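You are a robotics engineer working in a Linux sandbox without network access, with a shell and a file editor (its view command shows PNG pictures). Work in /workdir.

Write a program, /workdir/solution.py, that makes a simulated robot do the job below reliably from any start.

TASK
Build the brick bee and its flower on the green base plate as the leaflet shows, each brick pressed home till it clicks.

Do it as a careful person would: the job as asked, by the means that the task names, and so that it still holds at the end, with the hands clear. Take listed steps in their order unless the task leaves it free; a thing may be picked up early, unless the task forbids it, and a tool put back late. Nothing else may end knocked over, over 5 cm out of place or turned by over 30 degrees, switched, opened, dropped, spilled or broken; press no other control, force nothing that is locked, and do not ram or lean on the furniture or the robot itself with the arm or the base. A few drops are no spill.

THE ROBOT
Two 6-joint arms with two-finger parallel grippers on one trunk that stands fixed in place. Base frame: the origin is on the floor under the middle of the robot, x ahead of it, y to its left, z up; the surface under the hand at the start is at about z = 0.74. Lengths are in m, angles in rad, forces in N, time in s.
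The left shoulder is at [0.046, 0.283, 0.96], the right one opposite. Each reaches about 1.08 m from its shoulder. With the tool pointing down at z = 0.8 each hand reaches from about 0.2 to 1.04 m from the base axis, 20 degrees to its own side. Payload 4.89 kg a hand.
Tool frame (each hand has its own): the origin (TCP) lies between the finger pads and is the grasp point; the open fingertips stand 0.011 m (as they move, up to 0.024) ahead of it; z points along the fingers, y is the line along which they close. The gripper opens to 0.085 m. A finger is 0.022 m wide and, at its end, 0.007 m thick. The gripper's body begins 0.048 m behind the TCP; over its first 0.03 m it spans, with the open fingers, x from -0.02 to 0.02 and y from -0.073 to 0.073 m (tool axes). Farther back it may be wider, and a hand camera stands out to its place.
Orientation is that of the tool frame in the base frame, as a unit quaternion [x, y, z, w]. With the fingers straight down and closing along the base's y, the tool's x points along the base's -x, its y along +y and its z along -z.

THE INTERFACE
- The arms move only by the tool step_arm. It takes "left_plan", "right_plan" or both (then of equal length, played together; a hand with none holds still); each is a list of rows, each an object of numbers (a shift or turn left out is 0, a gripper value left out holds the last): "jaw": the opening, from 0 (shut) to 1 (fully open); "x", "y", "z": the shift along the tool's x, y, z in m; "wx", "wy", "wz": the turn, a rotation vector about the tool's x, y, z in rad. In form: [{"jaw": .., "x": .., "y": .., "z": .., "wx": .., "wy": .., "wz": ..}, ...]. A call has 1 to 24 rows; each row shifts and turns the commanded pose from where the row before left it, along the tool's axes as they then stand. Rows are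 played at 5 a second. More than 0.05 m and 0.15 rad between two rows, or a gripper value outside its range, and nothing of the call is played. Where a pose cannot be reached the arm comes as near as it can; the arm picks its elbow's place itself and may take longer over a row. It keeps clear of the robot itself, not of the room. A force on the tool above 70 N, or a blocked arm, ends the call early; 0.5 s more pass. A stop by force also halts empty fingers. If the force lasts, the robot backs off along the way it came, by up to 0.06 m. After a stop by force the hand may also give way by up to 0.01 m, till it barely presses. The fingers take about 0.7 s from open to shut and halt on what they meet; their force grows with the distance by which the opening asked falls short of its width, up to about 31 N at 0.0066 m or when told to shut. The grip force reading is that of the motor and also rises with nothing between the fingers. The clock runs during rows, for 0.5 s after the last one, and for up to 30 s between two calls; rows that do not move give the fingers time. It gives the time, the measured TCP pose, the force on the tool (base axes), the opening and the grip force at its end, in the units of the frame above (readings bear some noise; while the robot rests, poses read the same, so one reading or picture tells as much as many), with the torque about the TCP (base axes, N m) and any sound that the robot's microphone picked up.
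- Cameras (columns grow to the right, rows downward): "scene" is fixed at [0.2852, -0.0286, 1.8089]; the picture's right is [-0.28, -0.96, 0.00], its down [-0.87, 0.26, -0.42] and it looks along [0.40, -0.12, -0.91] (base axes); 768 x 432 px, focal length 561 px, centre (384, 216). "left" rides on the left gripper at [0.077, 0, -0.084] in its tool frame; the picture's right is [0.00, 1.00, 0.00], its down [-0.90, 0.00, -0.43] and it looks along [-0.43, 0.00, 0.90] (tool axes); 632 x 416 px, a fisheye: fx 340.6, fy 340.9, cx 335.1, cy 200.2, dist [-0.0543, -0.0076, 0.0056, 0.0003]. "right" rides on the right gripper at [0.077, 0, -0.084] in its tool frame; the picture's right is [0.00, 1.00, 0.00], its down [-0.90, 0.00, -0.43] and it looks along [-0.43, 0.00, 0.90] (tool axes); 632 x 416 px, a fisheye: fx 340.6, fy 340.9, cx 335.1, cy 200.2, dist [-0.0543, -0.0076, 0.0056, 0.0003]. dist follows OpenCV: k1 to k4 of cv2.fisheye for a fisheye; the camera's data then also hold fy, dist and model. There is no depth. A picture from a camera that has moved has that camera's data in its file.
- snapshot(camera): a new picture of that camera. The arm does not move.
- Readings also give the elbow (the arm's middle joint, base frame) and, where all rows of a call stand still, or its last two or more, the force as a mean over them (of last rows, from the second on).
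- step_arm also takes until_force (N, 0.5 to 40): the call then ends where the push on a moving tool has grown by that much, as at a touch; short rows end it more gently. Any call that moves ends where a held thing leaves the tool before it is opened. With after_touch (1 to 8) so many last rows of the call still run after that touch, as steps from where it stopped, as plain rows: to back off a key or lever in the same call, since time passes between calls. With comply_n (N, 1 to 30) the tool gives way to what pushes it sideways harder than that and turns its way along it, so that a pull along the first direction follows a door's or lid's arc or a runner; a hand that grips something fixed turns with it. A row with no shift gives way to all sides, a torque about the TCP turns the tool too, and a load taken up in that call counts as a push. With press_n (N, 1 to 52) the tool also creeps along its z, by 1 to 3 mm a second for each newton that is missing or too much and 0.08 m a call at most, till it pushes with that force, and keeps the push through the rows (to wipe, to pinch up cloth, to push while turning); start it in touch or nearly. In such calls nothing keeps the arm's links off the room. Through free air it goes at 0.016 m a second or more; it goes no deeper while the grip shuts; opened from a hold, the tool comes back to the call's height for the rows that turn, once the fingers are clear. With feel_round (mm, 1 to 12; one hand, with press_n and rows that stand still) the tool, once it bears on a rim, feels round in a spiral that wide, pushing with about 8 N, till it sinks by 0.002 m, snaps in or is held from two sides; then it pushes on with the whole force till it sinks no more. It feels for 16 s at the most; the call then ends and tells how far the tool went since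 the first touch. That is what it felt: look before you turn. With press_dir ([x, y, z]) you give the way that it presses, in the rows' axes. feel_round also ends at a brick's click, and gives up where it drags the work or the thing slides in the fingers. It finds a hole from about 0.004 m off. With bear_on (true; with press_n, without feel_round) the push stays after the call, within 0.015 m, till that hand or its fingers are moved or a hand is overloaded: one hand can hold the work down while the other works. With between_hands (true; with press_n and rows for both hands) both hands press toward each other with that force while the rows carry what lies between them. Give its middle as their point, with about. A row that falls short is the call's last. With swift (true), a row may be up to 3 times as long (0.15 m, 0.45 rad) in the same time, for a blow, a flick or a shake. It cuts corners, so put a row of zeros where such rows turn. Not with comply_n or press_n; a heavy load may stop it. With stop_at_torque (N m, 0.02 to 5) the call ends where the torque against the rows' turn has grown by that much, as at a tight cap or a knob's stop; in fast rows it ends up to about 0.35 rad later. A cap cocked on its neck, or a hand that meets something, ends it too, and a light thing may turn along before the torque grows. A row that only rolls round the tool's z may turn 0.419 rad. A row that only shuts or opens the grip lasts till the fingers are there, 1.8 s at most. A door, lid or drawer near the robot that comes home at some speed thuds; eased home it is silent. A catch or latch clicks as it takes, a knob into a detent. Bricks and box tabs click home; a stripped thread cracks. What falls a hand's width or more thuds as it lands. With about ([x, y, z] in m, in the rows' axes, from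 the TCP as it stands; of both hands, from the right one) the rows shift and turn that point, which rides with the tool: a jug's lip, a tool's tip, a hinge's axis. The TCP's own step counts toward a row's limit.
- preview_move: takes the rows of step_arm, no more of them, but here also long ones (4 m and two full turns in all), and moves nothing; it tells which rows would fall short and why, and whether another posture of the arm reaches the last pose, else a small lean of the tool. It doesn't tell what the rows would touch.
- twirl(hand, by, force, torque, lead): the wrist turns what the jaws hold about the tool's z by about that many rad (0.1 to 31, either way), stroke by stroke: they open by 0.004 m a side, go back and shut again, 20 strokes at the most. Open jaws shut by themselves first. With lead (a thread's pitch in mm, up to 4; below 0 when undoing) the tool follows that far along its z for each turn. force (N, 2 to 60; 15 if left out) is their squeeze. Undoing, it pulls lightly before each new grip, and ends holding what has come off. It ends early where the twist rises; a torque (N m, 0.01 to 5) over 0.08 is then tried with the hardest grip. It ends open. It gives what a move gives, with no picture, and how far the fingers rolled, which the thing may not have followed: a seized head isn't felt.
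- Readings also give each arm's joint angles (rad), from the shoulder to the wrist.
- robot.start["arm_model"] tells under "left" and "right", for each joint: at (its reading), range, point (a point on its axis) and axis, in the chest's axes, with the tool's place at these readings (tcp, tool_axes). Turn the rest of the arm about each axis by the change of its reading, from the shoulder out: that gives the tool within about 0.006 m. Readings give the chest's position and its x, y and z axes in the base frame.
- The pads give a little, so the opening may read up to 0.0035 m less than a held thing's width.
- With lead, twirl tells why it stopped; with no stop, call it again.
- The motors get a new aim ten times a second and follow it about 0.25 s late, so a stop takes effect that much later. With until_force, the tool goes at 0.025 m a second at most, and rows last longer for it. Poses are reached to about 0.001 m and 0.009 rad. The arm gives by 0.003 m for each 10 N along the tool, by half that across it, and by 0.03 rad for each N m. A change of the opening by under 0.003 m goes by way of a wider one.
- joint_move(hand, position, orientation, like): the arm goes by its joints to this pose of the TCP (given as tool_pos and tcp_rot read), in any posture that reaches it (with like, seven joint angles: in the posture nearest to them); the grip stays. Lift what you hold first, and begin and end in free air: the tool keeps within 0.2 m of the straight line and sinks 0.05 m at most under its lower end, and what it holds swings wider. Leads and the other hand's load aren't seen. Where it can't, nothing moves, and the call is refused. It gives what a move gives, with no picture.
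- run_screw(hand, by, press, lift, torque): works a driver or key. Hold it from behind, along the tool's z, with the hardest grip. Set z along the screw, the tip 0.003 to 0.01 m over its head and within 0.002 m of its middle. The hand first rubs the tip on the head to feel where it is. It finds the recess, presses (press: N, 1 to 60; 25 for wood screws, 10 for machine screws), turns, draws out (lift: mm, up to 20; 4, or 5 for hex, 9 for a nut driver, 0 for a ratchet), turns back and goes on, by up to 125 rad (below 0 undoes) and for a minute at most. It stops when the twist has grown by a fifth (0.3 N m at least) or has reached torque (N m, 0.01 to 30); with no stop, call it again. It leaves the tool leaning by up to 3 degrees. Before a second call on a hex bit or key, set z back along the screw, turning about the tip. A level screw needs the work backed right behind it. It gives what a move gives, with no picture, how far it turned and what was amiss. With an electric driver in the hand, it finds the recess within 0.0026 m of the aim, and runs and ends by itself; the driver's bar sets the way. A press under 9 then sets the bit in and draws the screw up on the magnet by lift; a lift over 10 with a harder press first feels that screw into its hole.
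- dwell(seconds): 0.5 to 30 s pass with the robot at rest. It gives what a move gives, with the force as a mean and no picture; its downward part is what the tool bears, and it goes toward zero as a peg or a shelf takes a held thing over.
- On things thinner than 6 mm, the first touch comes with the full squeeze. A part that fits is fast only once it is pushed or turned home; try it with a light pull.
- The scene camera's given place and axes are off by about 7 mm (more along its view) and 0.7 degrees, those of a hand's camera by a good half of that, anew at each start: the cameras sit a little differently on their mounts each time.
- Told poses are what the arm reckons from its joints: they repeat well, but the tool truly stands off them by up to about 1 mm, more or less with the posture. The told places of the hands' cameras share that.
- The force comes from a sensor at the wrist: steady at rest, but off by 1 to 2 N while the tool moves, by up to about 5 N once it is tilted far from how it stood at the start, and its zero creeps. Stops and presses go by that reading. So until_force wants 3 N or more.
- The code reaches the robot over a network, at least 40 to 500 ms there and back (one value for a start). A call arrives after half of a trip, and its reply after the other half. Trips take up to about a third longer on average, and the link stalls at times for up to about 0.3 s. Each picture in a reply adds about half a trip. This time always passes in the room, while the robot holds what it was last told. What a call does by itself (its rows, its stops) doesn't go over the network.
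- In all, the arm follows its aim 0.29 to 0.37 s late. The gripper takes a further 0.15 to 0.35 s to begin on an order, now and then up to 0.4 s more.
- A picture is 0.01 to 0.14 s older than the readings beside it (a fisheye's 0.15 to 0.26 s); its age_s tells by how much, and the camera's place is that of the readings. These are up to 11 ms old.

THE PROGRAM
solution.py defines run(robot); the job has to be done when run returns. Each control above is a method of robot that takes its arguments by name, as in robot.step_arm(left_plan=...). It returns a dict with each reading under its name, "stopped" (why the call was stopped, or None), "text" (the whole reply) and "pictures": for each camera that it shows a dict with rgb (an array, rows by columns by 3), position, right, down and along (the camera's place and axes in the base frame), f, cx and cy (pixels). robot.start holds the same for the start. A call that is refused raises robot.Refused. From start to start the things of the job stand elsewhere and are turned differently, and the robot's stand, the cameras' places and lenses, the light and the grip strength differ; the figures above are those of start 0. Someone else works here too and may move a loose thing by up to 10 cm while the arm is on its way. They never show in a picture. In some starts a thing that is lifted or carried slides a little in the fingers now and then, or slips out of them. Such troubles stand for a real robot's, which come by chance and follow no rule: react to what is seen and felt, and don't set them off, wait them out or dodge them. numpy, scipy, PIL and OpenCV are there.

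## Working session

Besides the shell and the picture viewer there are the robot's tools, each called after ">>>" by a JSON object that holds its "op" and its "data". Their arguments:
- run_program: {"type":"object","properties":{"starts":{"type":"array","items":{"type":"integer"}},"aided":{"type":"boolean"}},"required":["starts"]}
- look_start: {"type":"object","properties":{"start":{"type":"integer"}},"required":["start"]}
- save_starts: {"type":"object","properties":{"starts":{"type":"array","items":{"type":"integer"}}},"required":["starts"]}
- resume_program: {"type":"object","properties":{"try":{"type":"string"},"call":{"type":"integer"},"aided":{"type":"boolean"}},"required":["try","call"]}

Start 0 reads:
t: 0.0
left_tool_pos: [0.6609, 0.2247, 1.0594]
left_tcp_rot: [0.0, 1.0, 0.0, 0.0]
left_contact_force: [0.0, 0.0, 0.0]
left_moment: [0.0, 0.0, 0.0]
left_opening: 0.0851
left_gripper_force: 0.0
left_joint angles: [0.101, 0.312, 0.0, 1.421, 1.733, 1.571, 0.101]
left_elbow: [0.189, 0.3999, 1.3649]
right_tool_pos: [0.59, -0.2969, 1.026]
right_tcp_rot: [0.0, 1.0, 0.0, 0.0]
right_contact_force: [0.0, 0.0, 0.0]
right_moment: [0.0, 0.0, 0.0]
right_opening: 0.0851
right_gripper_force: 0.0
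right_joint angles: [-0.021, 0.122, 0.0, 1.744, 1.866, 1.571, -0.021]
right_elbow: [0.112, -0.4142, 1.382]
chest position: [0.0002, 0.0, 0.9601]
chest axes: [[1.0, 0.0, 0.0], [0.0, 1.0, 0.0], [0.0, 0.0, 1.0]]
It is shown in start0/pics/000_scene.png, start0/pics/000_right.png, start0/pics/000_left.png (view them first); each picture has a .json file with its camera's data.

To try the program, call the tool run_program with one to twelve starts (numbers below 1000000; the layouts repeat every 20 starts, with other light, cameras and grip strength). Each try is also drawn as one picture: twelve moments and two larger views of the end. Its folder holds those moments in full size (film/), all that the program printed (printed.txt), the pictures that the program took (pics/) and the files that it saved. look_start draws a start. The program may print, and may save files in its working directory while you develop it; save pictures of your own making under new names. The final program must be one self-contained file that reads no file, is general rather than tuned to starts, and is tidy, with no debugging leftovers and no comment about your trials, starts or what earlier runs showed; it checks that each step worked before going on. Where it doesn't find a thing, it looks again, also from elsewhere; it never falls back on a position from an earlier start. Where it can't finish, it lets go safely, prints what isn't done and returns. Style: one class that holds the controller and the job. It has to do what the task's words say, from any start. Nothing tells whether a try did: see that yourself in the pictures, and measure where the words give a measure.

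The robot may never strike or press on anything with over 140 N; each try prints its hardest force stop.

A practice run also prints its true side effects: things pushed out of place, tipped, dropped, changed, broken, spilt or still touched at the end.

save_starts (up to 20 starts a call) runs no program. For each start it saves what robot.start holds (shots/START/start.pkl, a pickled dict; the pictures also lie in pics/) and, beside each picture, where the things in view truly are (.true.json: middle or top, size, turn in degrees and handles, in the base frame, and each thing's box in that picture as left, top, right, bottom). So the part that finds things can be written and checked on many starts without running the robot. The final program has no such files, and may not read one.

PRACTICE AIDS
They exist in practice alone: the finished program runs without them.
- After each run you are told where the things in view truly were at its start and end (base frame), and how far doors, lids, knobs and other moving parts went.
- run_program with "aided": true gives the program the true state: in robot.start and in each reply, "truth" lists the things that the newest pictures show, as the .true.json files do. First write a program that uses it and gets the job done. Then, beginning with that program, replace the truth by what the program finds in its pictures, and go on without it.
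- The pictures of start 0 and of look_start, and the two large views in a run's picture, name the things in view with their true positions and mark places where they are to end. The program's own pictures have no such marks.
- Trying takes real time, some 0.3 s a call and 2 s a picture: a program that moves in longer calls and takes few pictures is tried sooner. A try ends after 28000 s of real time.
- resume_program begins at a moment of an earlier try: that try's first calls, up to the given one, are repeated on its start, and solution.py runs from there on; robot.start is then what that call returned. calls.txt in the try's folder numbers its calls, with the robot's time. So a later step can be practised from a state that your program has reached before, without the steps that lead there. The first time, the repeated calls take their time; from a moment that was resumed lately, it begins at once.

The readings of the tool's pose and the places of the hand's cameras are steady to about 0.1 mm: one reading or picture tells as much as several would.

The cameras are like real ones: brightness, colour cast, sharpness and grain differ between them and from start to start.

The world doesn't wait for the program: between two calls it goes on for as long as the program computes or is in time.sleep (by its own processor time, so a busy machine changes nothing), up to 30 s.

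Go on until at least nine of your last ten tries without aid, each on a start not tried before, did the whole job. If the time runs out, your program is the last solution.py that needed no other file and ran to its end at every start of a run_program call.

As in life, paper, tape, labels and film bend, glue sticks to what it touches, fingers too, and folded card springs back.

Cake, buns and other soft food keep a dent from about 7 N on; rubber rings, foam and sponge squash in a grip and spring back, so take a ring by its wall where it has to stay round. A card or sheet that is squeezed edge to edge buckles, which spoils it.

```bash
cd /workdir; ls -laR . | head -50; for f in start0/pics/*.json; do echo $f; cat $f; echo; done; nproc; free -g; python3 -c "import cv2, scipy, numpy; print(cv2.__version__, scipy.__version__, numpy.__version__)"; python3 --version
```

```text
.:
total 16
drwxr-xr-x  4 agent agent 4096 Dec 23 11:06 .
drwxr-xr-x 22 root  root  4096 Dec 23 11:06 ..
drwxr-xr-x  2 agent agent 4096 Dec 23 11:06 pics
drwxr-xr-x  3 agent agent 4096 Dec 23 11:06 start0

./pics:
total 8
drwxr-xr-x 2 agent agent 4096 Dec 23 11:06 .
drwxr-xr-x 4 agent agent 4096 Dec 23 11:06 ..

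./start0:
total 12
drwxr-xr-x 3 agent agent 4096 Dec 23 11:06 .
drwxr-xr-x 4 agent agent 4096 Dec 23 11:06 ..
drwxr-xr-x 2 agent agent 4096 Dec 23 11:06 pics

./start0/pics:
total 1260
drwxr-xr-x 2 agent agent   4096 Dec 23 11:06 .
drwxr-xr-x 3 agent agent   4096 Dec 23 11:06 ..
-rw-r--r-- 1 agent agent    272 Jan  1  1970 000_left.json
-rw-r--r-- 1 agent agent 389117 Jan  1  1970 000_left.png
-rw-r--r-- 1 agent agent    274 Jan  1  1970 000_right.json
-rw-r--r-- 1 agent agent 343109 Jan  1  1970 000_right.png
-rw-r--r-- 1 agent agent    200 Jan  1  1970 000_scene.json
-rw-r--r-- 1 agent agent 532822 Jan  1  1970 000_scene.png
start0/pics/000_left.json
{"position": [0.5834, 0.2247, 1.1442], "right": [-0.0015, 1.0, 0.0001], "down": [0.9028, 0.0014, 0.4302], "along": [0.4302, 0.0007, -0.9028], "f": 340.6, "cx": 335.1, "cy": 200.2, "fy": 340.9, "dist": [-0.0543, -0.0076, 0.0056, 0.0003], "model": "fisheye", "age_s": 0.222}
start0/pics/000_right.json
{"position": [0.5129, -0.2964, 1.1102], "right": [-0.0013, 1.0, -0.0003], "down": [0.9027, 0.0013, 0.4303], "along": [0.4303, 0.0004, -0.9027], "f": 340.6, "cx": 335.1, "cy": 200.2, "fy": 340.9, "dist": [-0.0543, -0.0076, 0.0056, 0.0003], "model": "fisheye", "age_s": 0.229}
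start0/pics/000_scene.json
{"position": [0.2852, -0.0286, 1.8089], "right": [-0.2847, -0.9586, 0.0], "down": [-0.8719, 0.2589, -0.4156], "along": [0.3984, -0.1183, -0.9095], "f": 561.0, "cx": 384.0, "cy": 216.0, "age_s": 0.022}
2
               total        used        free      shared  buff/cache   available
Mem:               3           0           3           0           0           3
Swap:              0           0           0
4.12.0 1.16.1 2.3.5
Python 3.13.15
```

View /workdir/start0/pics/000_scene.png

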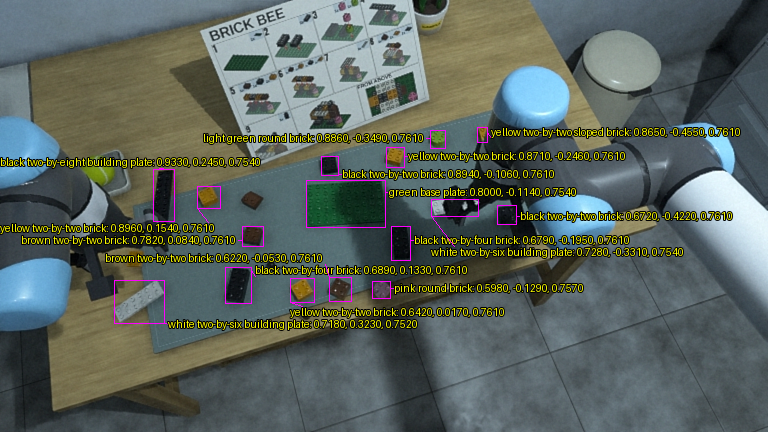

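View /workdir/start0/pics/000_right.png

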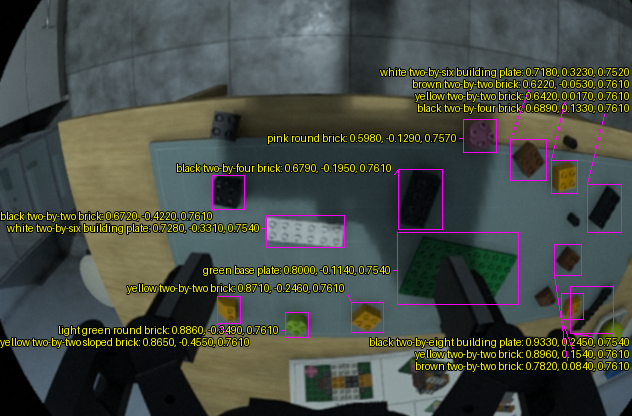

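View /workdir/start0/pics/000_left.png

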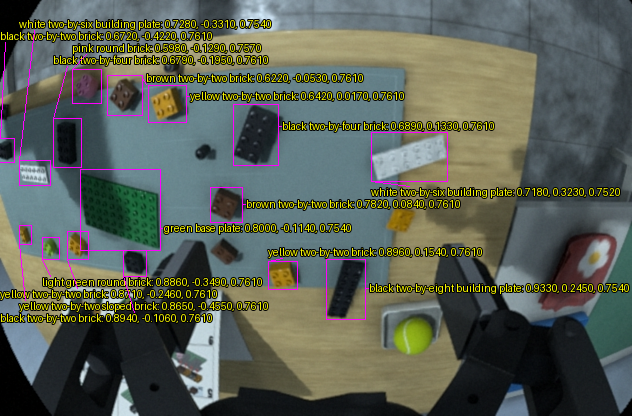

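>>> {"op": "save_starts", "data": {"starts": [0,1,2,3,4,5,6,7,8,9,10,11,12,13,14,15,16,17,18,19]}}

```text
shots/0: start.pkl, pics/000_scene.true.json, pics/000_right.true.json, pics/000_left.true.json
shots/1: start.pkl, pics/000_scene.true.json, pics/000_right.true.json, pics/000_left.true.json
shots/2: start.pkl, pics/000_scene.true.json, pics/000_right.true.json, pics/000_left.true.json
shots/3: start.pkl, pics/000_scene.true.json, pics/000_right.true.json, pics/000_left.true.json
shots/4: start.pkl, pics/000_scene.true.json, pics/000_right.true.json, pics/000_left.true.json
shots/5: start.pkl, pics/000_scene.true.json, pics/000_right.true.json, pics/000_left.true.json
shots/6: start.pkl, pics/000_scene.true.json, pics/000_right.true.json, pics/000_left.true.json
shots/7: start.pkl, pics/000_scene.true.json, pics/000_right.true.json, pics/000_left.true.json
shots/8: start.pkl, pics/000_scene.true.json, pics/000_right.true.json, pics/000_left.true.json
shots/9: start.pkl, pics/000_scene.true.json, pics/000_right.true.json, pics/000_left.true.json
shots/10: start.pkl, pics/000_scene.true.json, pics/000_right.true.json, pics/000_left.true.json
shots/11: start.pkl, pics/000_scene.true.json, pics/000_right.true.json, pics/000_left.true.json
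shots/12: start.pkl, pics/000_scene.true.json, pics/000_right.true.json, pics/000_left.true.json
shots/13: start.pkl, pics/000_scene.true.json, pics/000_right.true.json, pics/000_left.true.json
shots/14: start.pkl, pics/000_scene.true.json, pics/000_right.true.json, pics/000_left.true.json
shots/15: start.pkl, pics/000_scene.true.json, pics/000_right.true.json, pics/000_left.true.json
shots/16: start.pkl, pics/000_scene.true.json, pics/000_right.true.json, pics/000_left.true.json
shots/17: start.pkl, pics/000_scene.true.json, pics/000_right.true.json, pics/000_left.true.json
shots/18: start.pkl, pics/000_scene.true.json, pics/000_right.true.json, pics/000_left.true.json
shots/19: start.pkl, pics/000_scene.true.json, pics/000_right.true.json, pics/000_left.true.json
```

```bash
cd /workdir; ls shots/0 shots/0/pics; cat shots/0/pics/000_scene.true.json; echo; python3 -c "
import pickle
d=pickle.load(open('shots/0/start.pkl','rb'))
for k,v in d.items():
    if k=='pictures':
        for c,p in v.items(): print(c,{a:(b if a!='rgb' else b.shape) for a,b in p.items()})
    else: print(k,repr(v))
"
```

```text
shots/0:
pics
start.pkl

shots/0/pics:
000_left.json
000_left.png
000_left.true.json
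000_right.json
000_right.png
000_right.true.json
000_scene.json
000_scene.png
000_scene.true.json
{"time_s": 0.0, "things": [{"name": "green base plate", "centre": [0.8, -0.114, 0.754], "size": [0.16, 0.096, 0.011], "yaw": -103.0, "tilt": 0, "foot_top_z": [0.749, 0.76], "box": [306, 180, 385, 227]}, {"name": "black two-by-four brick", "centre": [0.679, -0.195, 0.761], "size": [0.064, 0.032, 0.023], "yaw": -12.0, "tilt": 0, "foot_top_z": [0.749, 0.772], "box": [391, 226, 410, 260]}, {"name": "black two-by-four brick", "centre": [0.689, 0.133, 0.761], "size": [0.064, 0.032, 0.023], "yaw": -24.0, "tilt": 0, "foot_top_z": [0.749, 0.772], "box": [225, 267, 251, 303]}, {"name": "light green round brick", "centre": [0.886, -0.349, 0.761], "size": [0.032, 0.032, 0.023], "yaw": 43.0, "tilt": 0, "foot_top_z": [0.749, 0.772], "box": [430, 130, 445, 148]}, {"name": "pink round brick", "centre": [0.598, -0.129, 0.757], "size": [0.032, 0.032, 0.023], "yaw": -54.0, "tilt": 24, "foot_top_z": [0.737, 0.777], "box": [372, 281, 390, 298]}, {"name": "black two-by-eight building plate", "centre": [0.933, 0.245, 0.754], "size": [0.128, 0.032, 0.011], "yaw": 169.0, "tilt": 8, "foot_top_z": [0.74, 0.768], "box": [153, 169, 174, 221]}, {"name": "yellow two-by-two brick", "centre": [0.871, -0.246, 0.761], "size": [0.032, 0.032, 0.023], "yaw": 145.0, "tilt": 0, "foot_top_z": [0.749, 0.772], "box": [386, 147, 404, 167]}, {"name": "black two-by-two brick", "centre": [0.672, -0.422, 0.761], "size": [0.032, 0.032, 0.023], "yaw": 168.0, "tilt": 0, "foot_top_z": [0.749, 0.772], "box": [497, 205, 516, 224]}, {"name": "yellow two-by-two brick", "centre": [0.642, 0.017, 0.761], "size": [0.032, 0.032, 0.023], "yaw": 15.0, "tilt": 0, "foot_top_z": [0.749, 0.772], "box": [290, 278, 314, 302]}, {"name": "brown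 two-by-two brick", "centre": [0.622, -0.053, 0.761], "size": [0.032, 0.032, 0.023], "yaw": 136.0, "tilt": 0, "foot_top_z": [0.749, 0.772], "box": [329, 277, 351, 301]}, {"name": "yellow two-by-two sloped brick", "centre": [0.865, -0.455, 0.761], "size": [0.032, 0.032, 0.023], "yaw": -96.0, "tilt": 0, "foot_top_z": [0.749, 0.772], "box": [477, 127, 487, 142]}, {"name": "black two-by-two brick", "centre": [0.894, -0.106, 0.761], "size": [0.032, 0.032, 0.023], "yaw": -7.0, "tilt": 0, "foot_top_z": [0.749, 0.772], "box": [321, 156, 338, 175]}, {"name": "yellow two-by-two brick", "centre": [0.896, 0.154, 0.761], "size": [0.032, 0.032, 0.023], "yaw": -78.0, "tilt": 0, "foot_top_z": [0.749, 0.772], "box": [197, 186, 220, 208]}, {"name": "brown two-by-two brick", "centre": [0.782, 0.084, 0.761], "size": [0.032, 0.032, 0.023], "yaw": 64.0, "tilt": 0, "foot_top_z": [0.749, 0.772], "box": [242, 226, 263, 246]}, {"name": "white two-by-six building plate", "centre": [0.728, -0.331, 0.754], "size": [0.096, 0.032, 0.011], "yaw": -95.0, "tilt": 0, "foot_top_z": [0.749, 0.76], "box": [431, 199, 478, 216]}, {"name": "white two-by-six building plate", "centre": [0.718, 0.323, 0.752], "size": [0.096, 0.032, 0.011], "yaw": 108.0, "tilt": 8, "foot_top_z": [0.74, 0.765], "box": [114, 280, 164, 323]}]}
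stopped None
text 't: 0.0\nleft_tool_pos: [0.6609, 0.2247, 1.0594]\nleft_tcp_rot: [0.0, 1.0, 0.0, 0.0]\nleft_contact_force: [0.0, 0.0, 0.0]\nleft_moment: [0.0, 0.0, 0.0]\nleft_opening: 0.0851\nleft_gripper_force: 0.0\nleft_joint angles: [0.101, 0.312, 0.0, 1.421, 1.733, 1.571, 0.101]\nleft_elbow: [0.189, 0.3999, 1.3649]\nright_tool_pos: [0.59, -0.2969, 1.026]\nright_tcp_rot: [0.0, 1.0, 0.0, 0.0]\nright_contact_force: [0.0, 0.0, 0.0]\nright_moment: [0.0, 0.0, 0.0]\nright_opening: 0.0851\nright_gripper_force: 0.0\nright_joint angles: [-0.021, 0.122, 0.0, 1.744, 1.866, 1.571, -0.021]\nright_elbow: [0.112, -0.4142, 1.382]\nchest position: [0.0002, 0.0, 0.9601]\nchest axes: [[1.0, 0.0, 0.0], [0.0, 1.0, 0.0], [0.0, 0.0, 1.0]]'
t 0.0
left_tool_pos [0.6609, 0.2247, 1.0594]
left_tcp_rot [0.0, 1.0, 0.0, 0.0]
left_contact_force [0.0, 0.0, 0.0]
left_moment [0.0, 0.0, 0.0]
left_opening 0.0851
left_gripper_force 0.0
left_joint angles [0.101, 0.312, 0.0, 1.421, 1.733, 1.571, 0.101]
left_elbow [0.189, 0.3999, 1.3649]
right_tool_pos [0.59, -0.2969, 1.026]
right_tcp_rot [0.0, 1.0, 0.0, 0.0]
right_contact_force [0.0, 0.0, 0.0]
right_moment [0.0, 0.0, 0.0]
right_opening 0.0851
right_gripper_force 0.0
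right_joint angles [-0.021, 0.122, 0.0, 1.744, 1.866, 1.571, -0.021]
right_elbow [0.112, -0.4142, 1.382]
chest position [0.0002, 0.0, 0.9601]
chest axes [[1.0, 0.0, 0.0], [0.0, 1.0, 0.0], [0.0, 0.0, 1.0]]
scene {'position': array([ 0.2852, -0.0286,  1.8089]), 'right': array([-0.2847, -0.9586,  0.    ]), 'down': array([-0.8719,  0.2589, -0.4156]), 'along': array([ 0.3984, -0.1183, -0.9095]), 'f': 561.0, 'cx': 384.0, 'cy': 216.0, 'age_s': 0.022, 'rgb': (432, 768, 3)}
right {'position': array([ 0.5129, -0.2964,  1.1102]), 'right': array([-1.3e-03,  1.0e+00, -3.0e-04]), 'down': array([0.9027, 0.0013, 0.4303]), 'along': array([ 4.303e-01,  4.000e-04, -9.027e-01]), 'f': 340.6, 'cx': 335.1, 'cy': 200.2, 'fy': 340.9, 'dist': array([-0.0543, -0.0076,  0.0056,  0.0003]), 'model': 'fisheye', 'age_s': 0.229, 'rgb': (416, 632, 3)}
left {'position': array([0.5834, 0.2247, 1.1442]), 'right': array([-1.5e-03,  1.0e+00,  1.0e-04]), 'down': array([0.9028, 0.0014, 0.4302]), 'along': array([ 4.302e-01,  7.000e-04, -9.028e-01]), 'f': 340.6, 'cx': 335.1, 'cy': 200.2, 'fy': 340.9, 'dist': array([-0.0543, -0.0076,  0.0056,  0.0003]), 'model': 'fisheye', 'age_s': 0.222, 'rgb': (416, 632, 3)}
arm_model {'left': {'at': [0.10053, 0.31172, 0.0, 1.4207, 1.73294, 1.57062, 0.10105], 'range': [[-2.96706, 2.96706], [-1.65806, 1.95477], [0.0, 0.0], [0.03491, 2.86234], [-1.15192, 4.76475], [-2.96706, 2.96706], [-3.05433, 3.05433]], 'point': [[0.06, 0.42, 0.0], [0.0462, 0.2827, 0.0], [0.0462, 0.2827, 0.0], [0.189, 0.4, 0.4045], [0.5739, 0.3611, 0.3415], [0.5612, 0.2348, 0.3415], [0.6607, 0.2247, 0.2415]], 'axis': [[0.0, 0.0, -1.0], [0.1003, 0.995, 0.0], [0.0, 0.0, 0.0], [0.1003, 0.995, 0.0], [-0.1003, -0.995, 0.0], [0.995, -0.1003, 0.0005], [-0.0005, 0.0003, 1.0]], 'slides': [False, False, False, False, False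, False, False], 'tcp': [0.6608, 0.2247, 0.0995], 'tool_axes': [[-1.0, -0.0006, -0.0005], [-0.0006, 1.0, -0.0003], [0.0005, -0.0003, -1.0]]}, 'right': {'at': [-0.02059, 0.1227, 0.0, 1.74289, 1.86628, 1.57132, -0.02129], 'range': [[-2.96706, 2.96706], [-1.65806, 1.95477], [0.0, 0.0], [0.03491, 2.86234], [-1.15192, 4.76475], [-2.96706, 2.96706], [-3.05433, 3.05433]], 'point': [[0.06, -0.42, 0.0], [0.0628, -0.282, 0.0], [0.0628, -0.282, 0.0], [0.1121, -0.4141, 0.4218], [0.4872, -0.4218, 0.3079], [0.4898, -0.2948, 0.3079], [0.5898, -0.2969, 0.208]], 'axis': [[0.0, 0.0, 1.0], [0.0206, 0.9998, 0.0], [0.0, 0.0, 0.0], [0.0206, 0.9998, 0.0], [-0.0206, -0.9998, 0.0], [-0.9998, 0.0206, -0.0007], [0.0007, -0.0005, -1.0]], 'slides': [False, False, False, False, False, False, False], 'tcp': [0.5899, -0.297, 0.066], 'tool_axes': [[-1.0, -0.0007, -0.0007], [-0.0007, 1.0, -0.0005], [0.0007, -0.0005, -1.0]]}}
```

```bash
cd /workdir; mkdir -p tmp; python3 -c "
import cv2, numpy as np
for g in range(4):
    ims=[cv2.imread(f'shots/{i}/pics/000_scene.png') for i in range(g*6,min(20,g*6+6))]
    while len(ims)<6: ims.append(ims[0]*0)
    cv2.imwrite(f'tmp/sheet{g}.png',np.vstack([np.hstack(ims[k:k+2]) for k in (0,2,4)]))
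im=cv2.imread('shots/0/pics/000_scene.png')[0:170,190:440]
cv2.imwrite('tmp/leaf0.png',cv2.resize(im,None,fx=6,fy=6,interpolation=cv2.INTER_CUBIC))
"
```

```text
(no output)
```

View /workdir/tmp/sheet0.png

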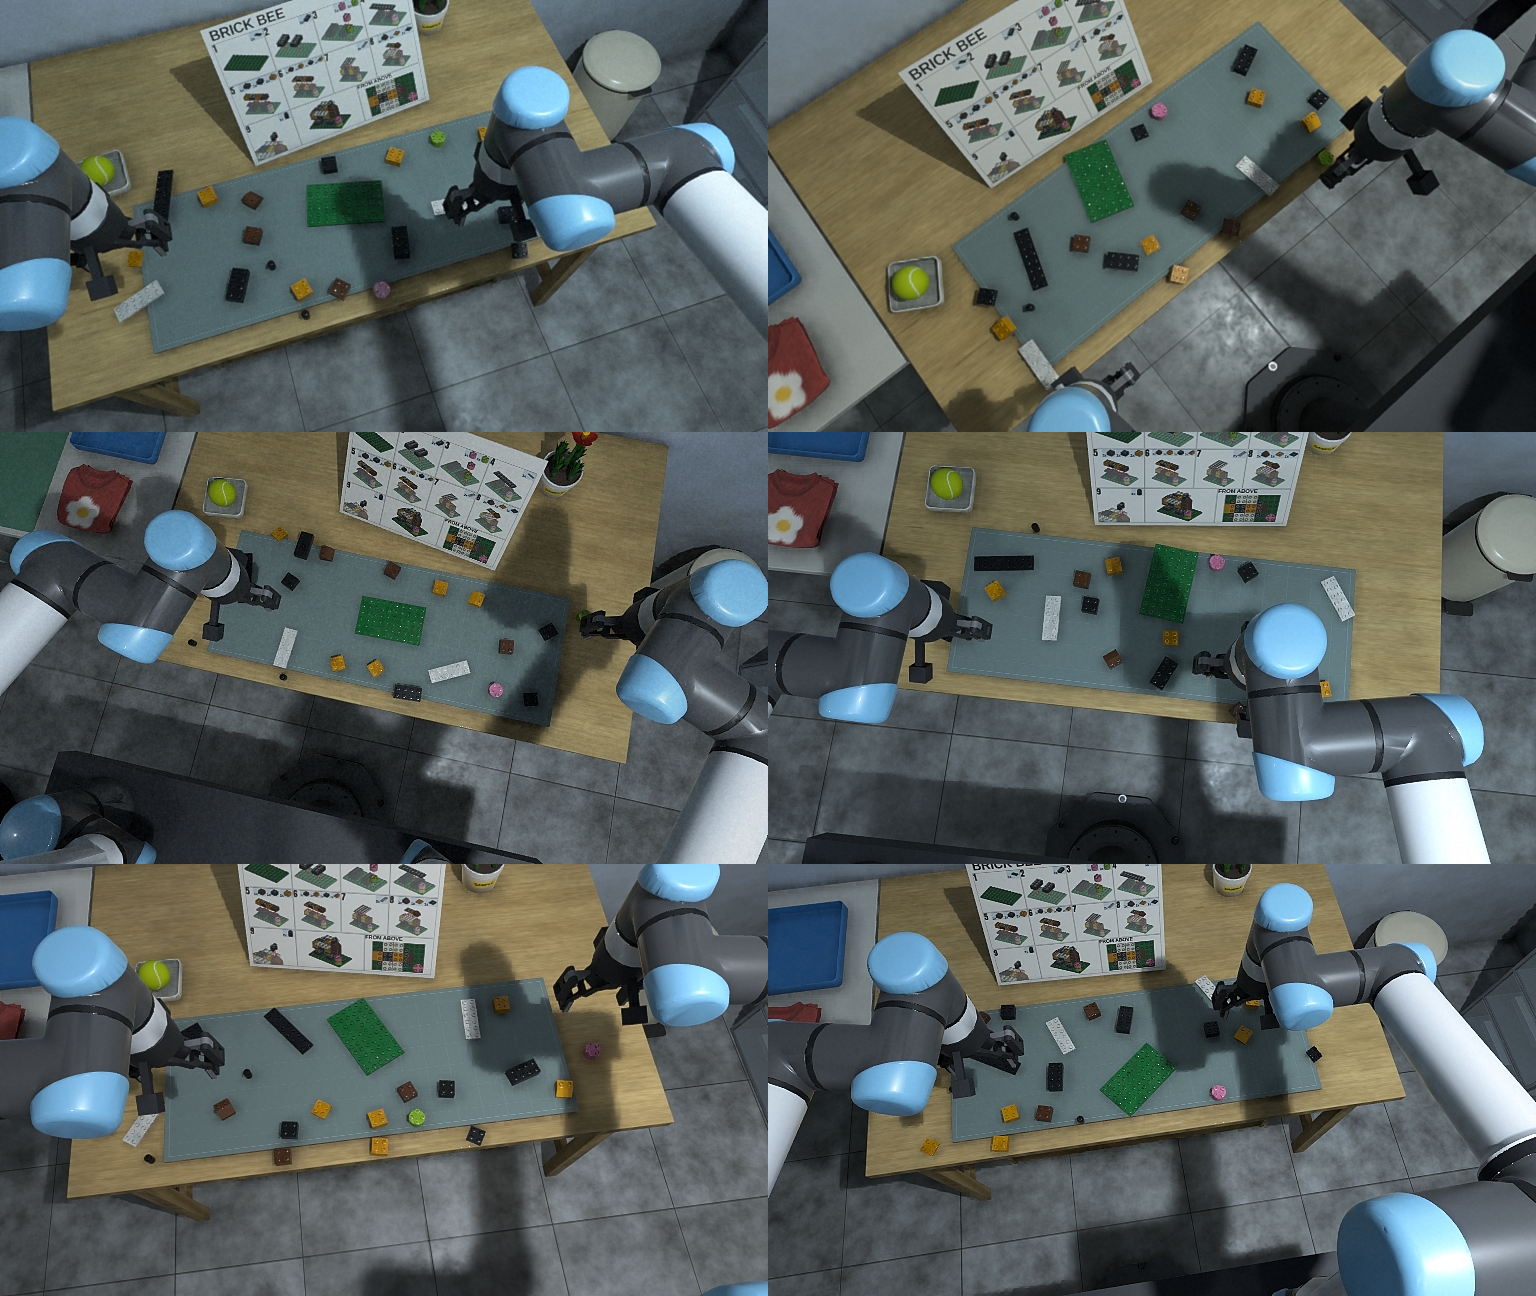

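View /workdir/tmp/leaf0.png

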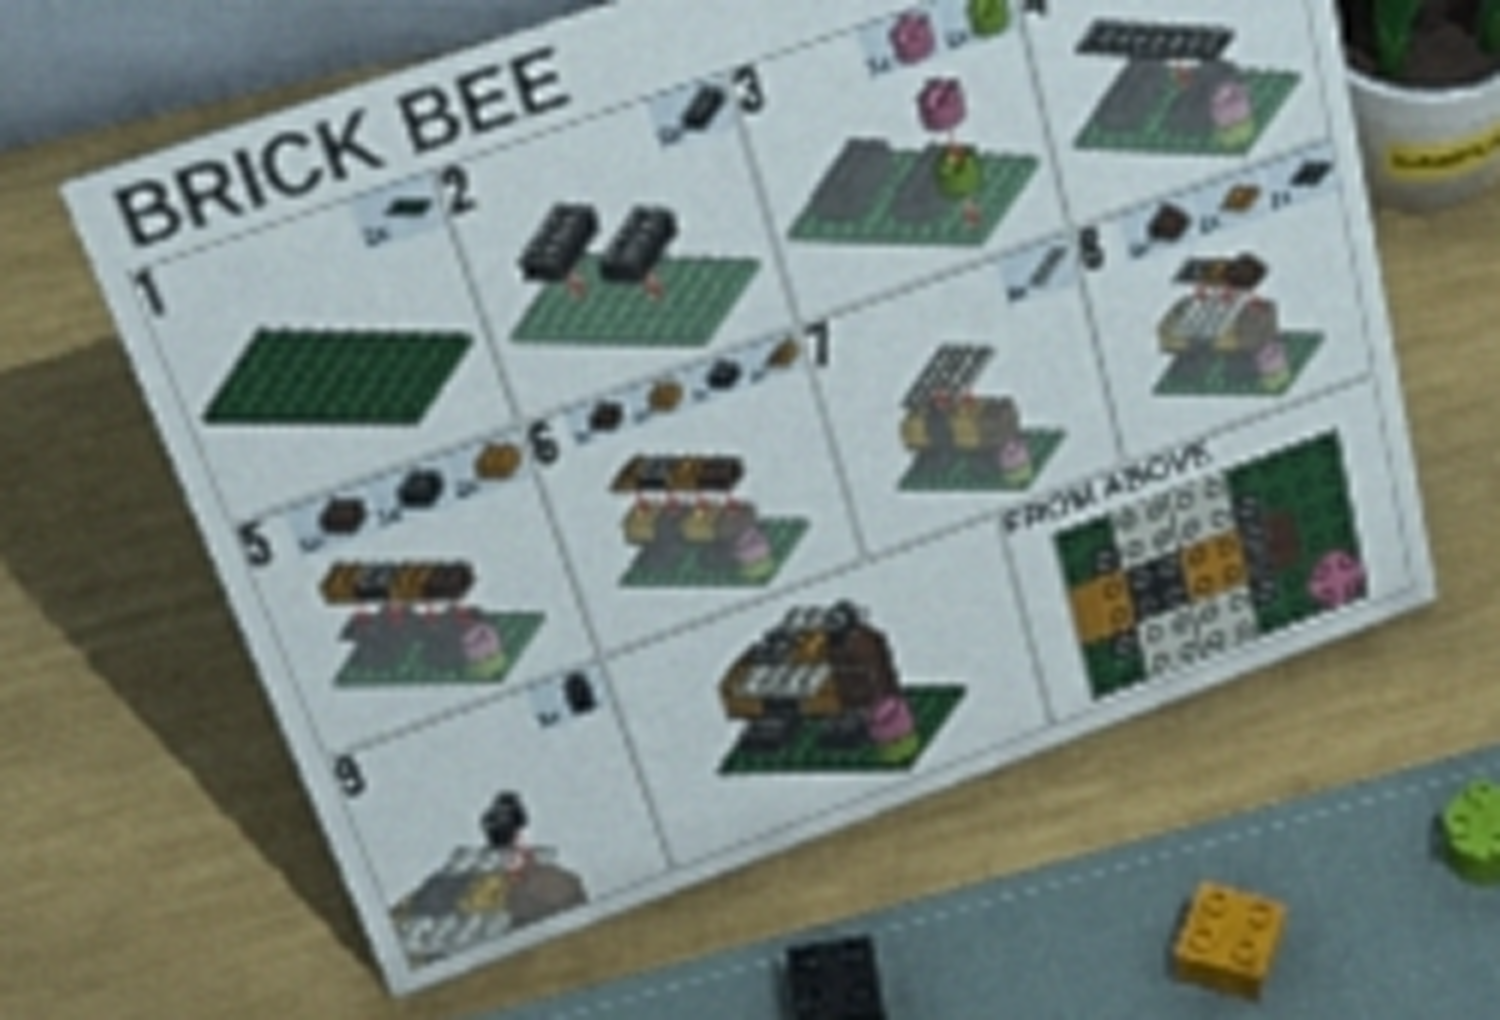

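View /workdir/tmp/sheet1.png

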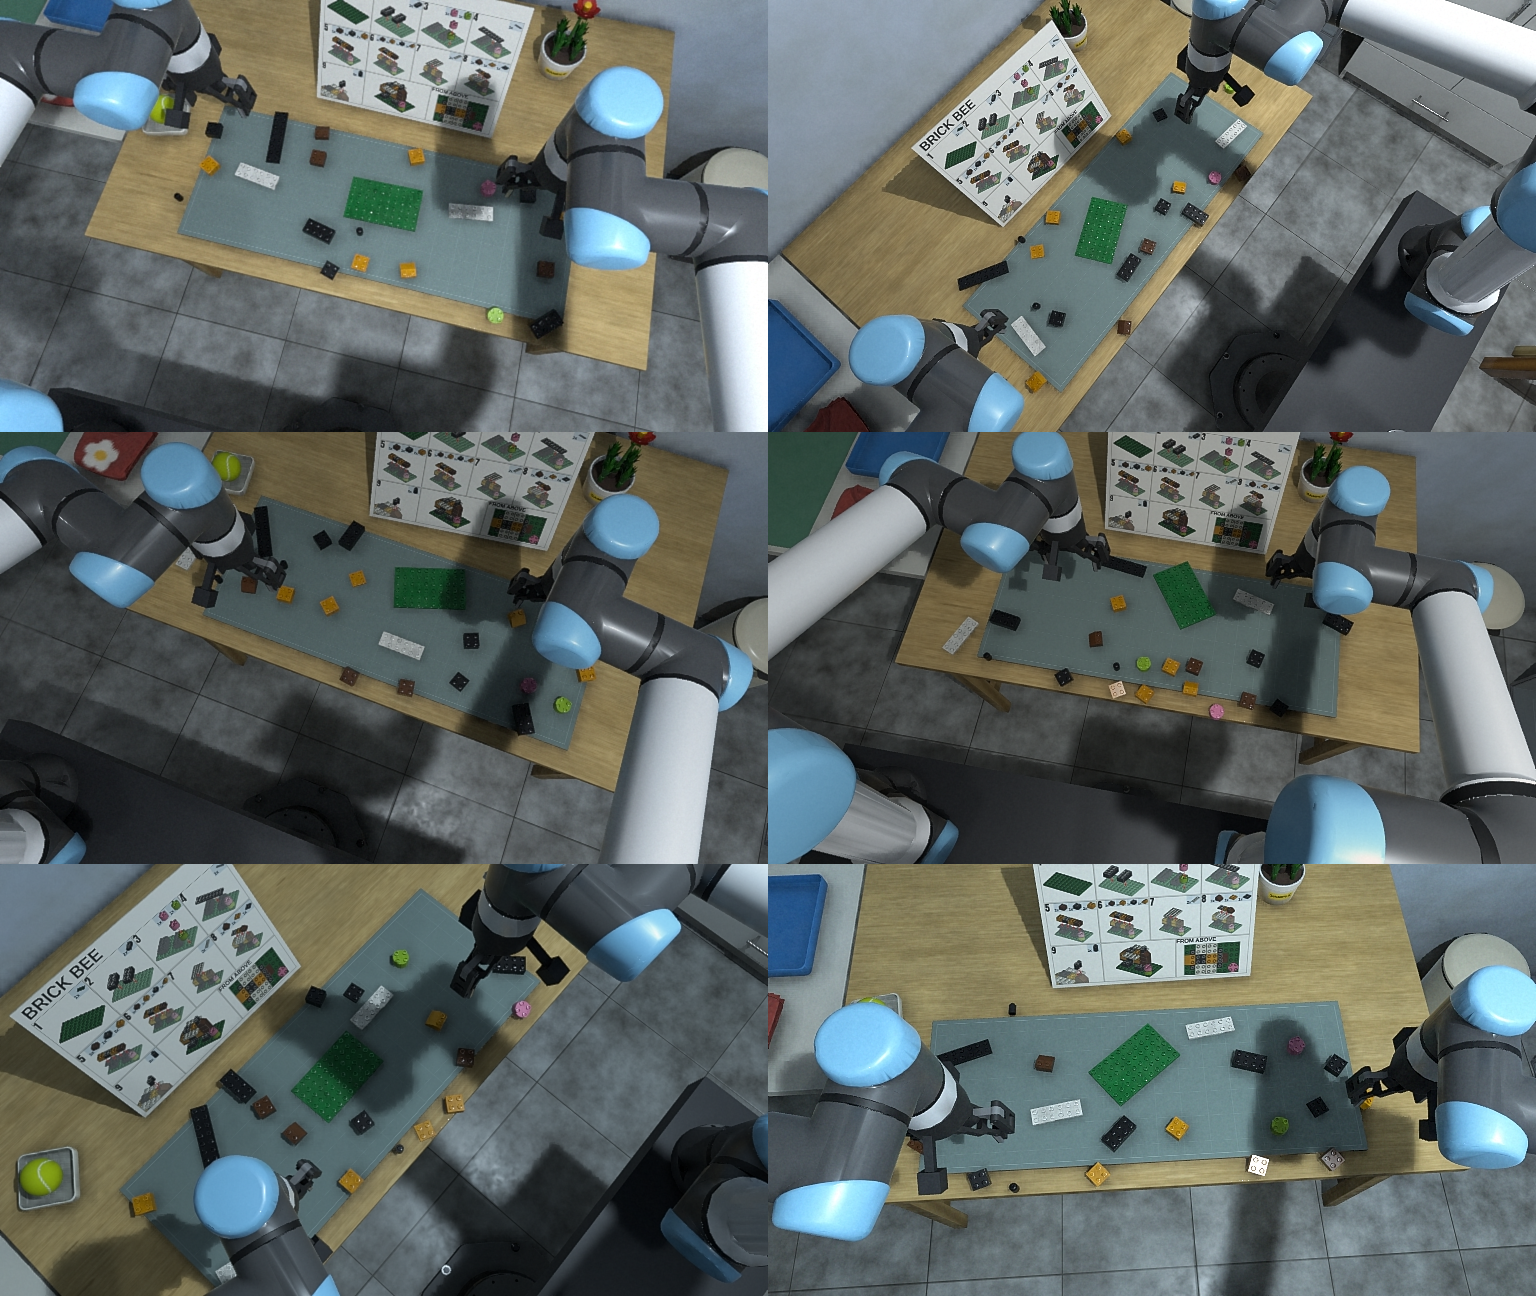

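View /workdir/tmp/sheet2.png

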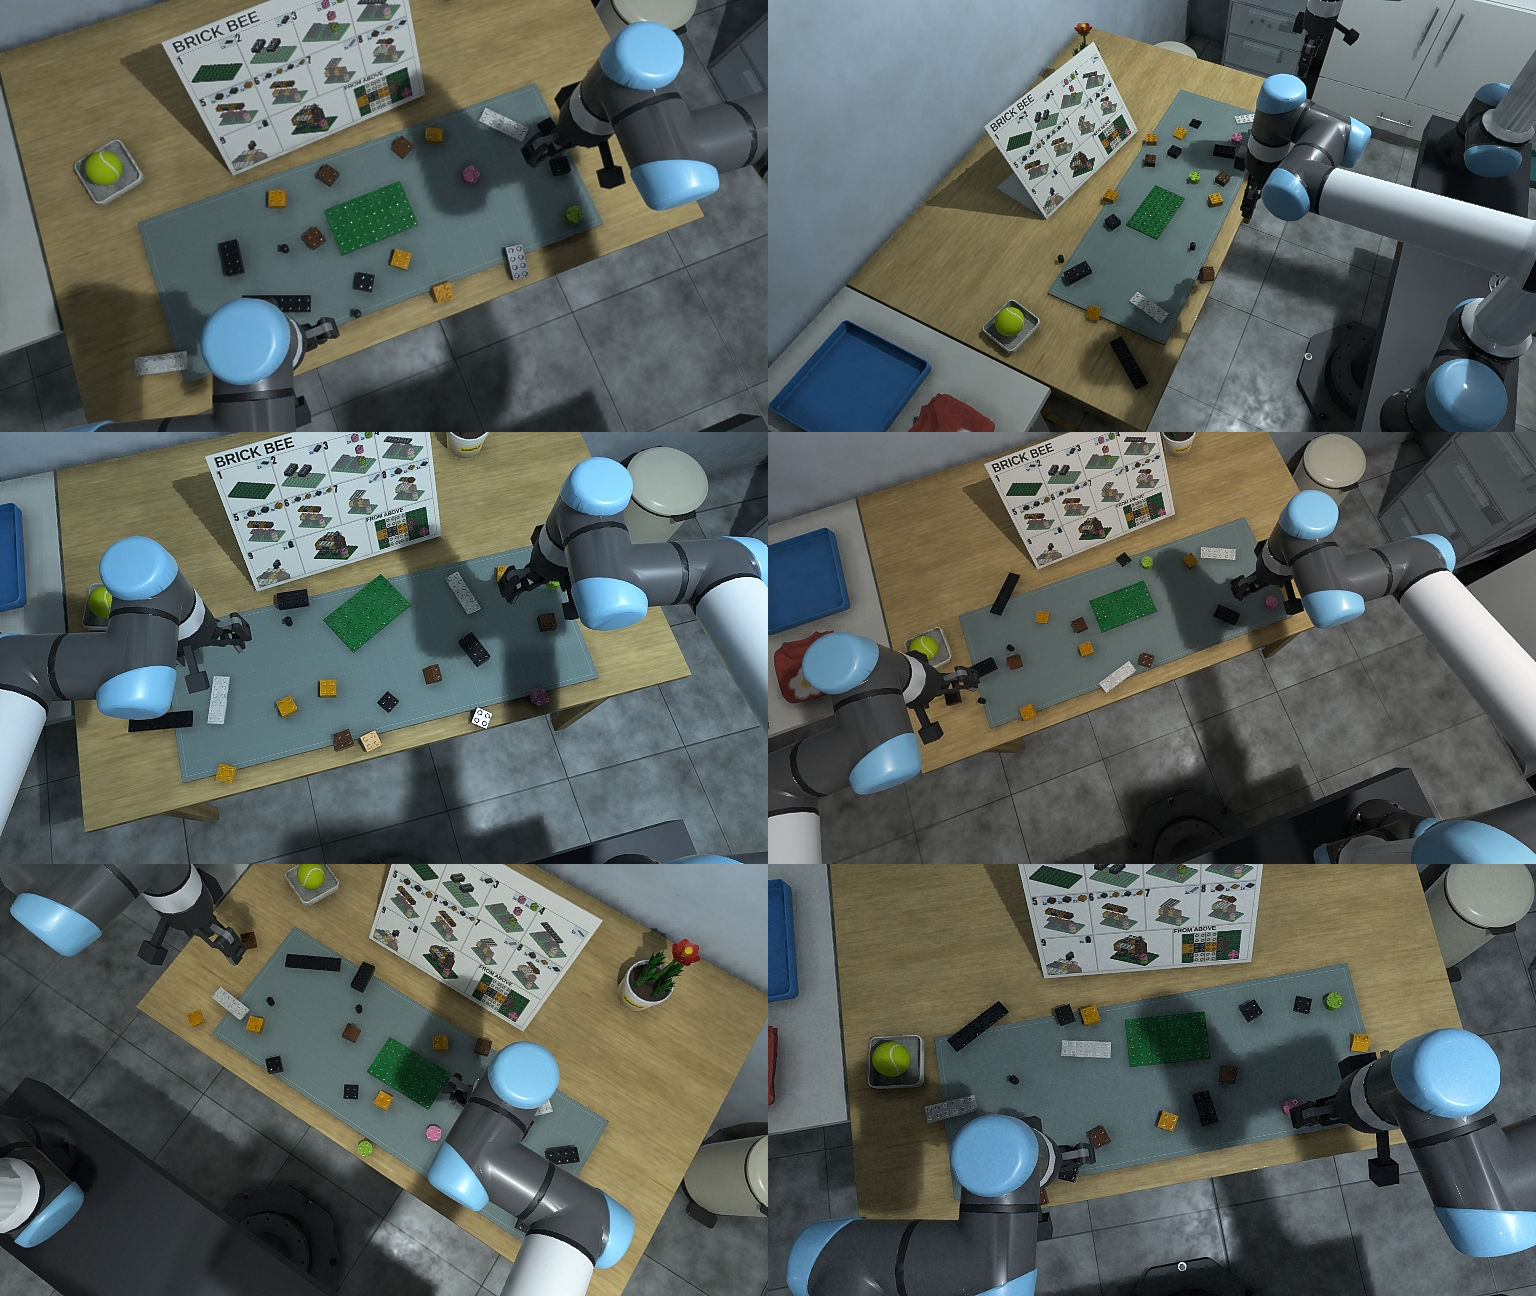

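```bash
cd /workdir; cat > tmp/truths.py <<'E'
import json, collections
def load(i):
    T={}
    for c in ('scene','left','right'):
        for t in json.load(open(f'/workdir/shots/{i}/pics/000_{c}.true.json'))['things']:
            T[(t['name'],tuple(t['centre']))]=t
    return list(T.values())
if __name__=='__main__':
    import pickle
    for i in range(20):
        L=load(i)
        d=pickle.load(open(f'/workdir/shots/{i}/start.pkl','rb'))
        b=[t for t in L if 'base' in t['name']]
        print(i,len(L),b[0]['centre'] if b else None,b[0]['yaw'] if b else None,b[0]['tilt'],'x',min(t['centre'][0] for t in L),max(t['centre'][0] for t in L),'y',min(t['centre'][1] for t in L),max(t['centre'][1] for t in L), d['left_tool_pos'],d['right_tool_pos'],d['chest position'])
        print('    tilted',[(t['name'],t['tilt']) for t in L if t['tilt']>0], 'z', sorted(set(t['foot_top_z'][0] for t in L if t['tilt']==0)))
    C=collections.defaultdict(int)
    for i in range(20):
        c=collections.Counter((t['name'],tuple(t['size'])) for t in load(i))
        for k,v in c.items(): C[k]=max(C[k],v)
    for k,v in C.items(): print(k,v)
E
python3 tmp/truths.py
```

```text
0 16 [0.8, -0.114, 0.754] -103.0 0 x 0.598 0.933 y -0.455 0.323 [0.6609, 0.2247, 1.0594] [0.59, -0.2969, 1.026] [0.0002, 0.0, 0.9601]
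    tilted [('pink round brick', 24), ('black two-by-eight building plate', 8), ('white two-by-six building plate', 8)] z [0.749]
1 16 [0.851, 0.139, 0.754] -16.0 0 x 0.588 0.89 y -0.346 0.468 [0.512, 0.3756, 1.004] [0.5424, -0.1407, 1.0492] [-0.0001, -0.0001, 0.96]
    tilted [('yellow two-by-two brick', 15), ('yellow two-by-two brick', 28)] z [0.74, 0.749]
2 16 [0.629, -0.11, 0.754] -89.0 0 x 0.464 0.768 y -0.568 0.265 [0.5425, 0.1418, 1.0521] [0.6041, -0.5048, 1.089] [-0.0, -0.0, 0.9598]
    tilted [] z [0.74, 0.749]
3 16 [0.747, -0.08, 0.754] 173.0 0 x 0.487 0.799 y -0.442 0.391 [0.5548, 0.2677, 0.9892] [0.5245, -0.1981, 1.0671] [0.0001, -0.0001, 0.9601]
    tilted [('black two-by-four brick', 8), ('brown two-by-two brick', 14)] z [0.749]
4 16 [0.833, -0.016, 0.754] -153.0 0 x 0.586 0.875 y -0.489 0.454 [0.6368, 0.2592, 1.0932] [0.6981, -0.3749, 1.0539] [-0.0002, 0.0001, 0.9598]
    tilted [] z [0.74, 0.749]
5 16 [0.595, -0.067, 0.754] -51.0 0 x 0.489 0.81 y -0.543 0.261 [0.5281, 0.1882, 1.0835] [0.6089, -0.2846, 0.9923] [0.0, 0.0001, 0.96]
    tilted [] z [0.74, 0.749]
6 16 [0.682, 0.029, 0.754] -89.0 0 x 0.501 0.805 y -0.353 0.446 [0.6836, 0.3097, 1.0675] [0.6424, -0.2236, 1.0841] [-0.0001, -0.0001, 0.9602]
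    tilted [('black two-by-four brick', 14), ('light green round brick', 18)] z [0.749]
7 16 [0.733, 0.005, 0.754] 114.0 0 x 0.537 0.89 y -0.542 0.376 [0.6829, 0.3387, 1.0396] [0.6657, -0.2757, 1.0594] [0.0001, -0.0001, 0.9599]
    tilted [('black two-by-eight building plate', 9), ('yellow two-by-two brick', 19), ('brown two-by-two brick', 17)] z [0.74, 0.749]
8 16 [0.745, -0.144, 0.754] 109.0 0 x 0.493 0.801 y -0.519 0.402 [0.5447, 0.1295, 1.036] [0.6717, -0.3515, 1.0137] [-0.0001, 0.0, 0.9601]
    tilted [('brown two-by-two brick', 20)] z [0.74, 0.749]
9 16 [0.651, -0.095, 0.754] 34.0 0 x 0.374 0.704 y -0.469 0.414 [0.5471, 0.1213, 1.0262] [0.5865, -0.3105, 0.9972] [0.0002, -0.0, 0.9598]
    tilted [('black two-by-two brick', 14)] z [0.74, 0.749]
10 16 [0.679, -0.11, 0.754] -89.0 0 x 0.477 0.819 y -0.509 0.294 [0.5476, 0.121, 0.9875] [0.5517, -0.3123, 1.0772] [0.0001, -0.0001, 0.9601]
    tilted [('pink round brick', 22)] z [0.74, 0.749]
11 16 [0.758, -0.049, 0.754] -51.0 0 x 0.54 0.828 y -0.488 0.357 [0.5319, 0.1771, 1.0699] [0.5737, -0.4161, 1.0113] [0.0, -0.0, 0.96]
    tilted [('yellow two-by-two brick', 14), ('yellow two-by-two brick', 13), ('brown two-by-two brick', 15), ('yellow two-by-two sloped brick', 20), ('black two-by-two brick', 19)] z [0.749]
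12 16 [0.74, -0.052, 0.754] -89.0 0 x 0.558 0.853 y -0.436 0.397 [0.5418, 0.1433, 1.0334] [0.6743, -0.3361, 1.0181] [0.0, 0.0001, 0.9599]
    tilted [('black two-by-four brick', 13), ('yellow two-by-two brick', 22), ('white two-by-six building plate', 7)] z [0.749]
13 16 [0.785, 0.118, 0.754] -95.0 0 x 0.651 0.919 y -0.344 0.529 [0.5244, 0.1983, 1.0452] [0.5416, -0.2515, 1.0733] [-0.0001, 0.0001, 0.9602]
    tilted [] z [0.74, 0.749]
14 16 [0.707, -0.114, 0.754] 117.0 0 x 0.433 0.771 y -0.513 0.333 [0.5958, 0.1615, 1.0051] [0.5694, -0.3755, 1.0001] [-0.0001, -0.0002, 0.9599]
    tilted [('pink round brick', 21), ('black two-by-eight building plate', 6), ('yellow two-by-two brick', 20), ('black two-by-two brick', 13)] z [0.749]
15 16 [0.796, -0.063, 0.754] -89.0 0 x 0.612 0.945 y -0.492 0.427 [0.6416, 0.3168, 1.0467] [0.6395, -0.3333, 0.997] [0.0, 0.0, 0.96]
    tilted [('black two-by-eight building plate', 7), ('yellow two-by-two sloped brick', 19)] z [0.74, 0.749]
16 16 [0.629, -0.111, 0.754] -89.0 0 x 0.437 0.767 y -0.508 0.376 [0.5559, 0.2366, 1.0933] [0.5777, -0.2703, 1.0089] [0.0001, 0.0002, 0.9599]
    tilted [('white two-by-six building plate', 9)] z [0.74, 0.749]
17 16 [0.743, -0.03, 0.754] 86.0 0 x 0.485 0.833 y -0.399 0.402 [0.525, 0.1953, 1.0183] [0.5211, -0.2074, 1.0847] [0.0002, -0.0001, 0.9603]
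    tilted [('black two-by-eight building plate', 10)] z [0.74, 0.749]
18 16 [0.629, -0.11, 0.754] -89.0 0 x 0.432 0.762 y -0.446 0.339 [0.554, 0.0874, 1.0133] [0.5293, -0.3473, 0.9992] [-0.0001, -0.0, 0.9597]
    tilted [('pink round brick', 18), ('black two-by-eight building plate', 6)] z [0.74, 0.749]
19 16 [0.729, -0.061, 0.754] -89.0 0 x 0.539 0.853 y -0.477 0.448 [0.6609, 0.3478, 1.0875] [0.5277, -0.1889, 1.0134] [-0.0, 0.0, 0.9599]
    tilted [] z [0.74, 0.749]
('green base plate', (0.16, 0.096, 0.011)) 1
('black two-by-four brick', (0.064, 0.032, 0.023)) 2
('light green round brick', (0.032, 0.032, 0.023)) 1
('pink round brick', (0.032, 0.032, 0.023)) 1
('black two-by-eight building plate', (0.128, 0.032, 0.011)) 1
('yellow two-by-two brick', (0.032, 0.032, 0.023)) 3
('black two-by-two brick', (0.032, 0.032, 0.023)) 2
('brown two-by-two brick', (0.032, 0.032, 0.023)) 2
('yellow two-by-two sloped brick', (0.032, 0.032, 0.023)) 1
('white two-by-six building plate', (0.096, 0.032, 0.011)) 2
```

>>> {"op": "look_start", "data": {"start": 3}}

```text
t: 0.0
left_tool_pos: [0.5548, 0.2677, 0.9892]
left_tcp_rot: [-0.001, 1.0, -0.001, 0.0]
left_contact_force: [0.0, 0.0, 0.0]
left_moment: [0.0, 0.0, 0.0]
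left_opening: 0.0852
left_gripper_force: 0.2
left_joint angles: [0.037, 0.091, 0.0, 1.878, 1.969, 1.569, 0.037]
left_elbow: [0.0979, 0.412, 1.3829]
right_tool_pos: [0.5245, -0.1981, 1.0671]
right_tcp_rot: [0.001, 1.0, 0.0, 0.0]
right_contact_force: [0.0, 0.0, 0.0]
right_moment: [0.0, 0.0, 0.0]
right_opening: 0.0852
right_gripper_force: 0.0
right_joint angles: [0.182, 0.028, 0.0, 1.737, 1.766, 1.571, 0.183]
right_elbow: [0.0708, -0.411, 1.3852]
chest position: [0.0001, -0.0001, 0.9601]
chest axes: [[1.0, 0.0, 0.0], [0.0, 1.0, 0.0], [0.0, 0.0, 1.0]]
pictures: runs/002_start3/pics/000_scene.png, runs/002_start3/pics/000_right.png, runs/002_start3/pics/000_left.png
```

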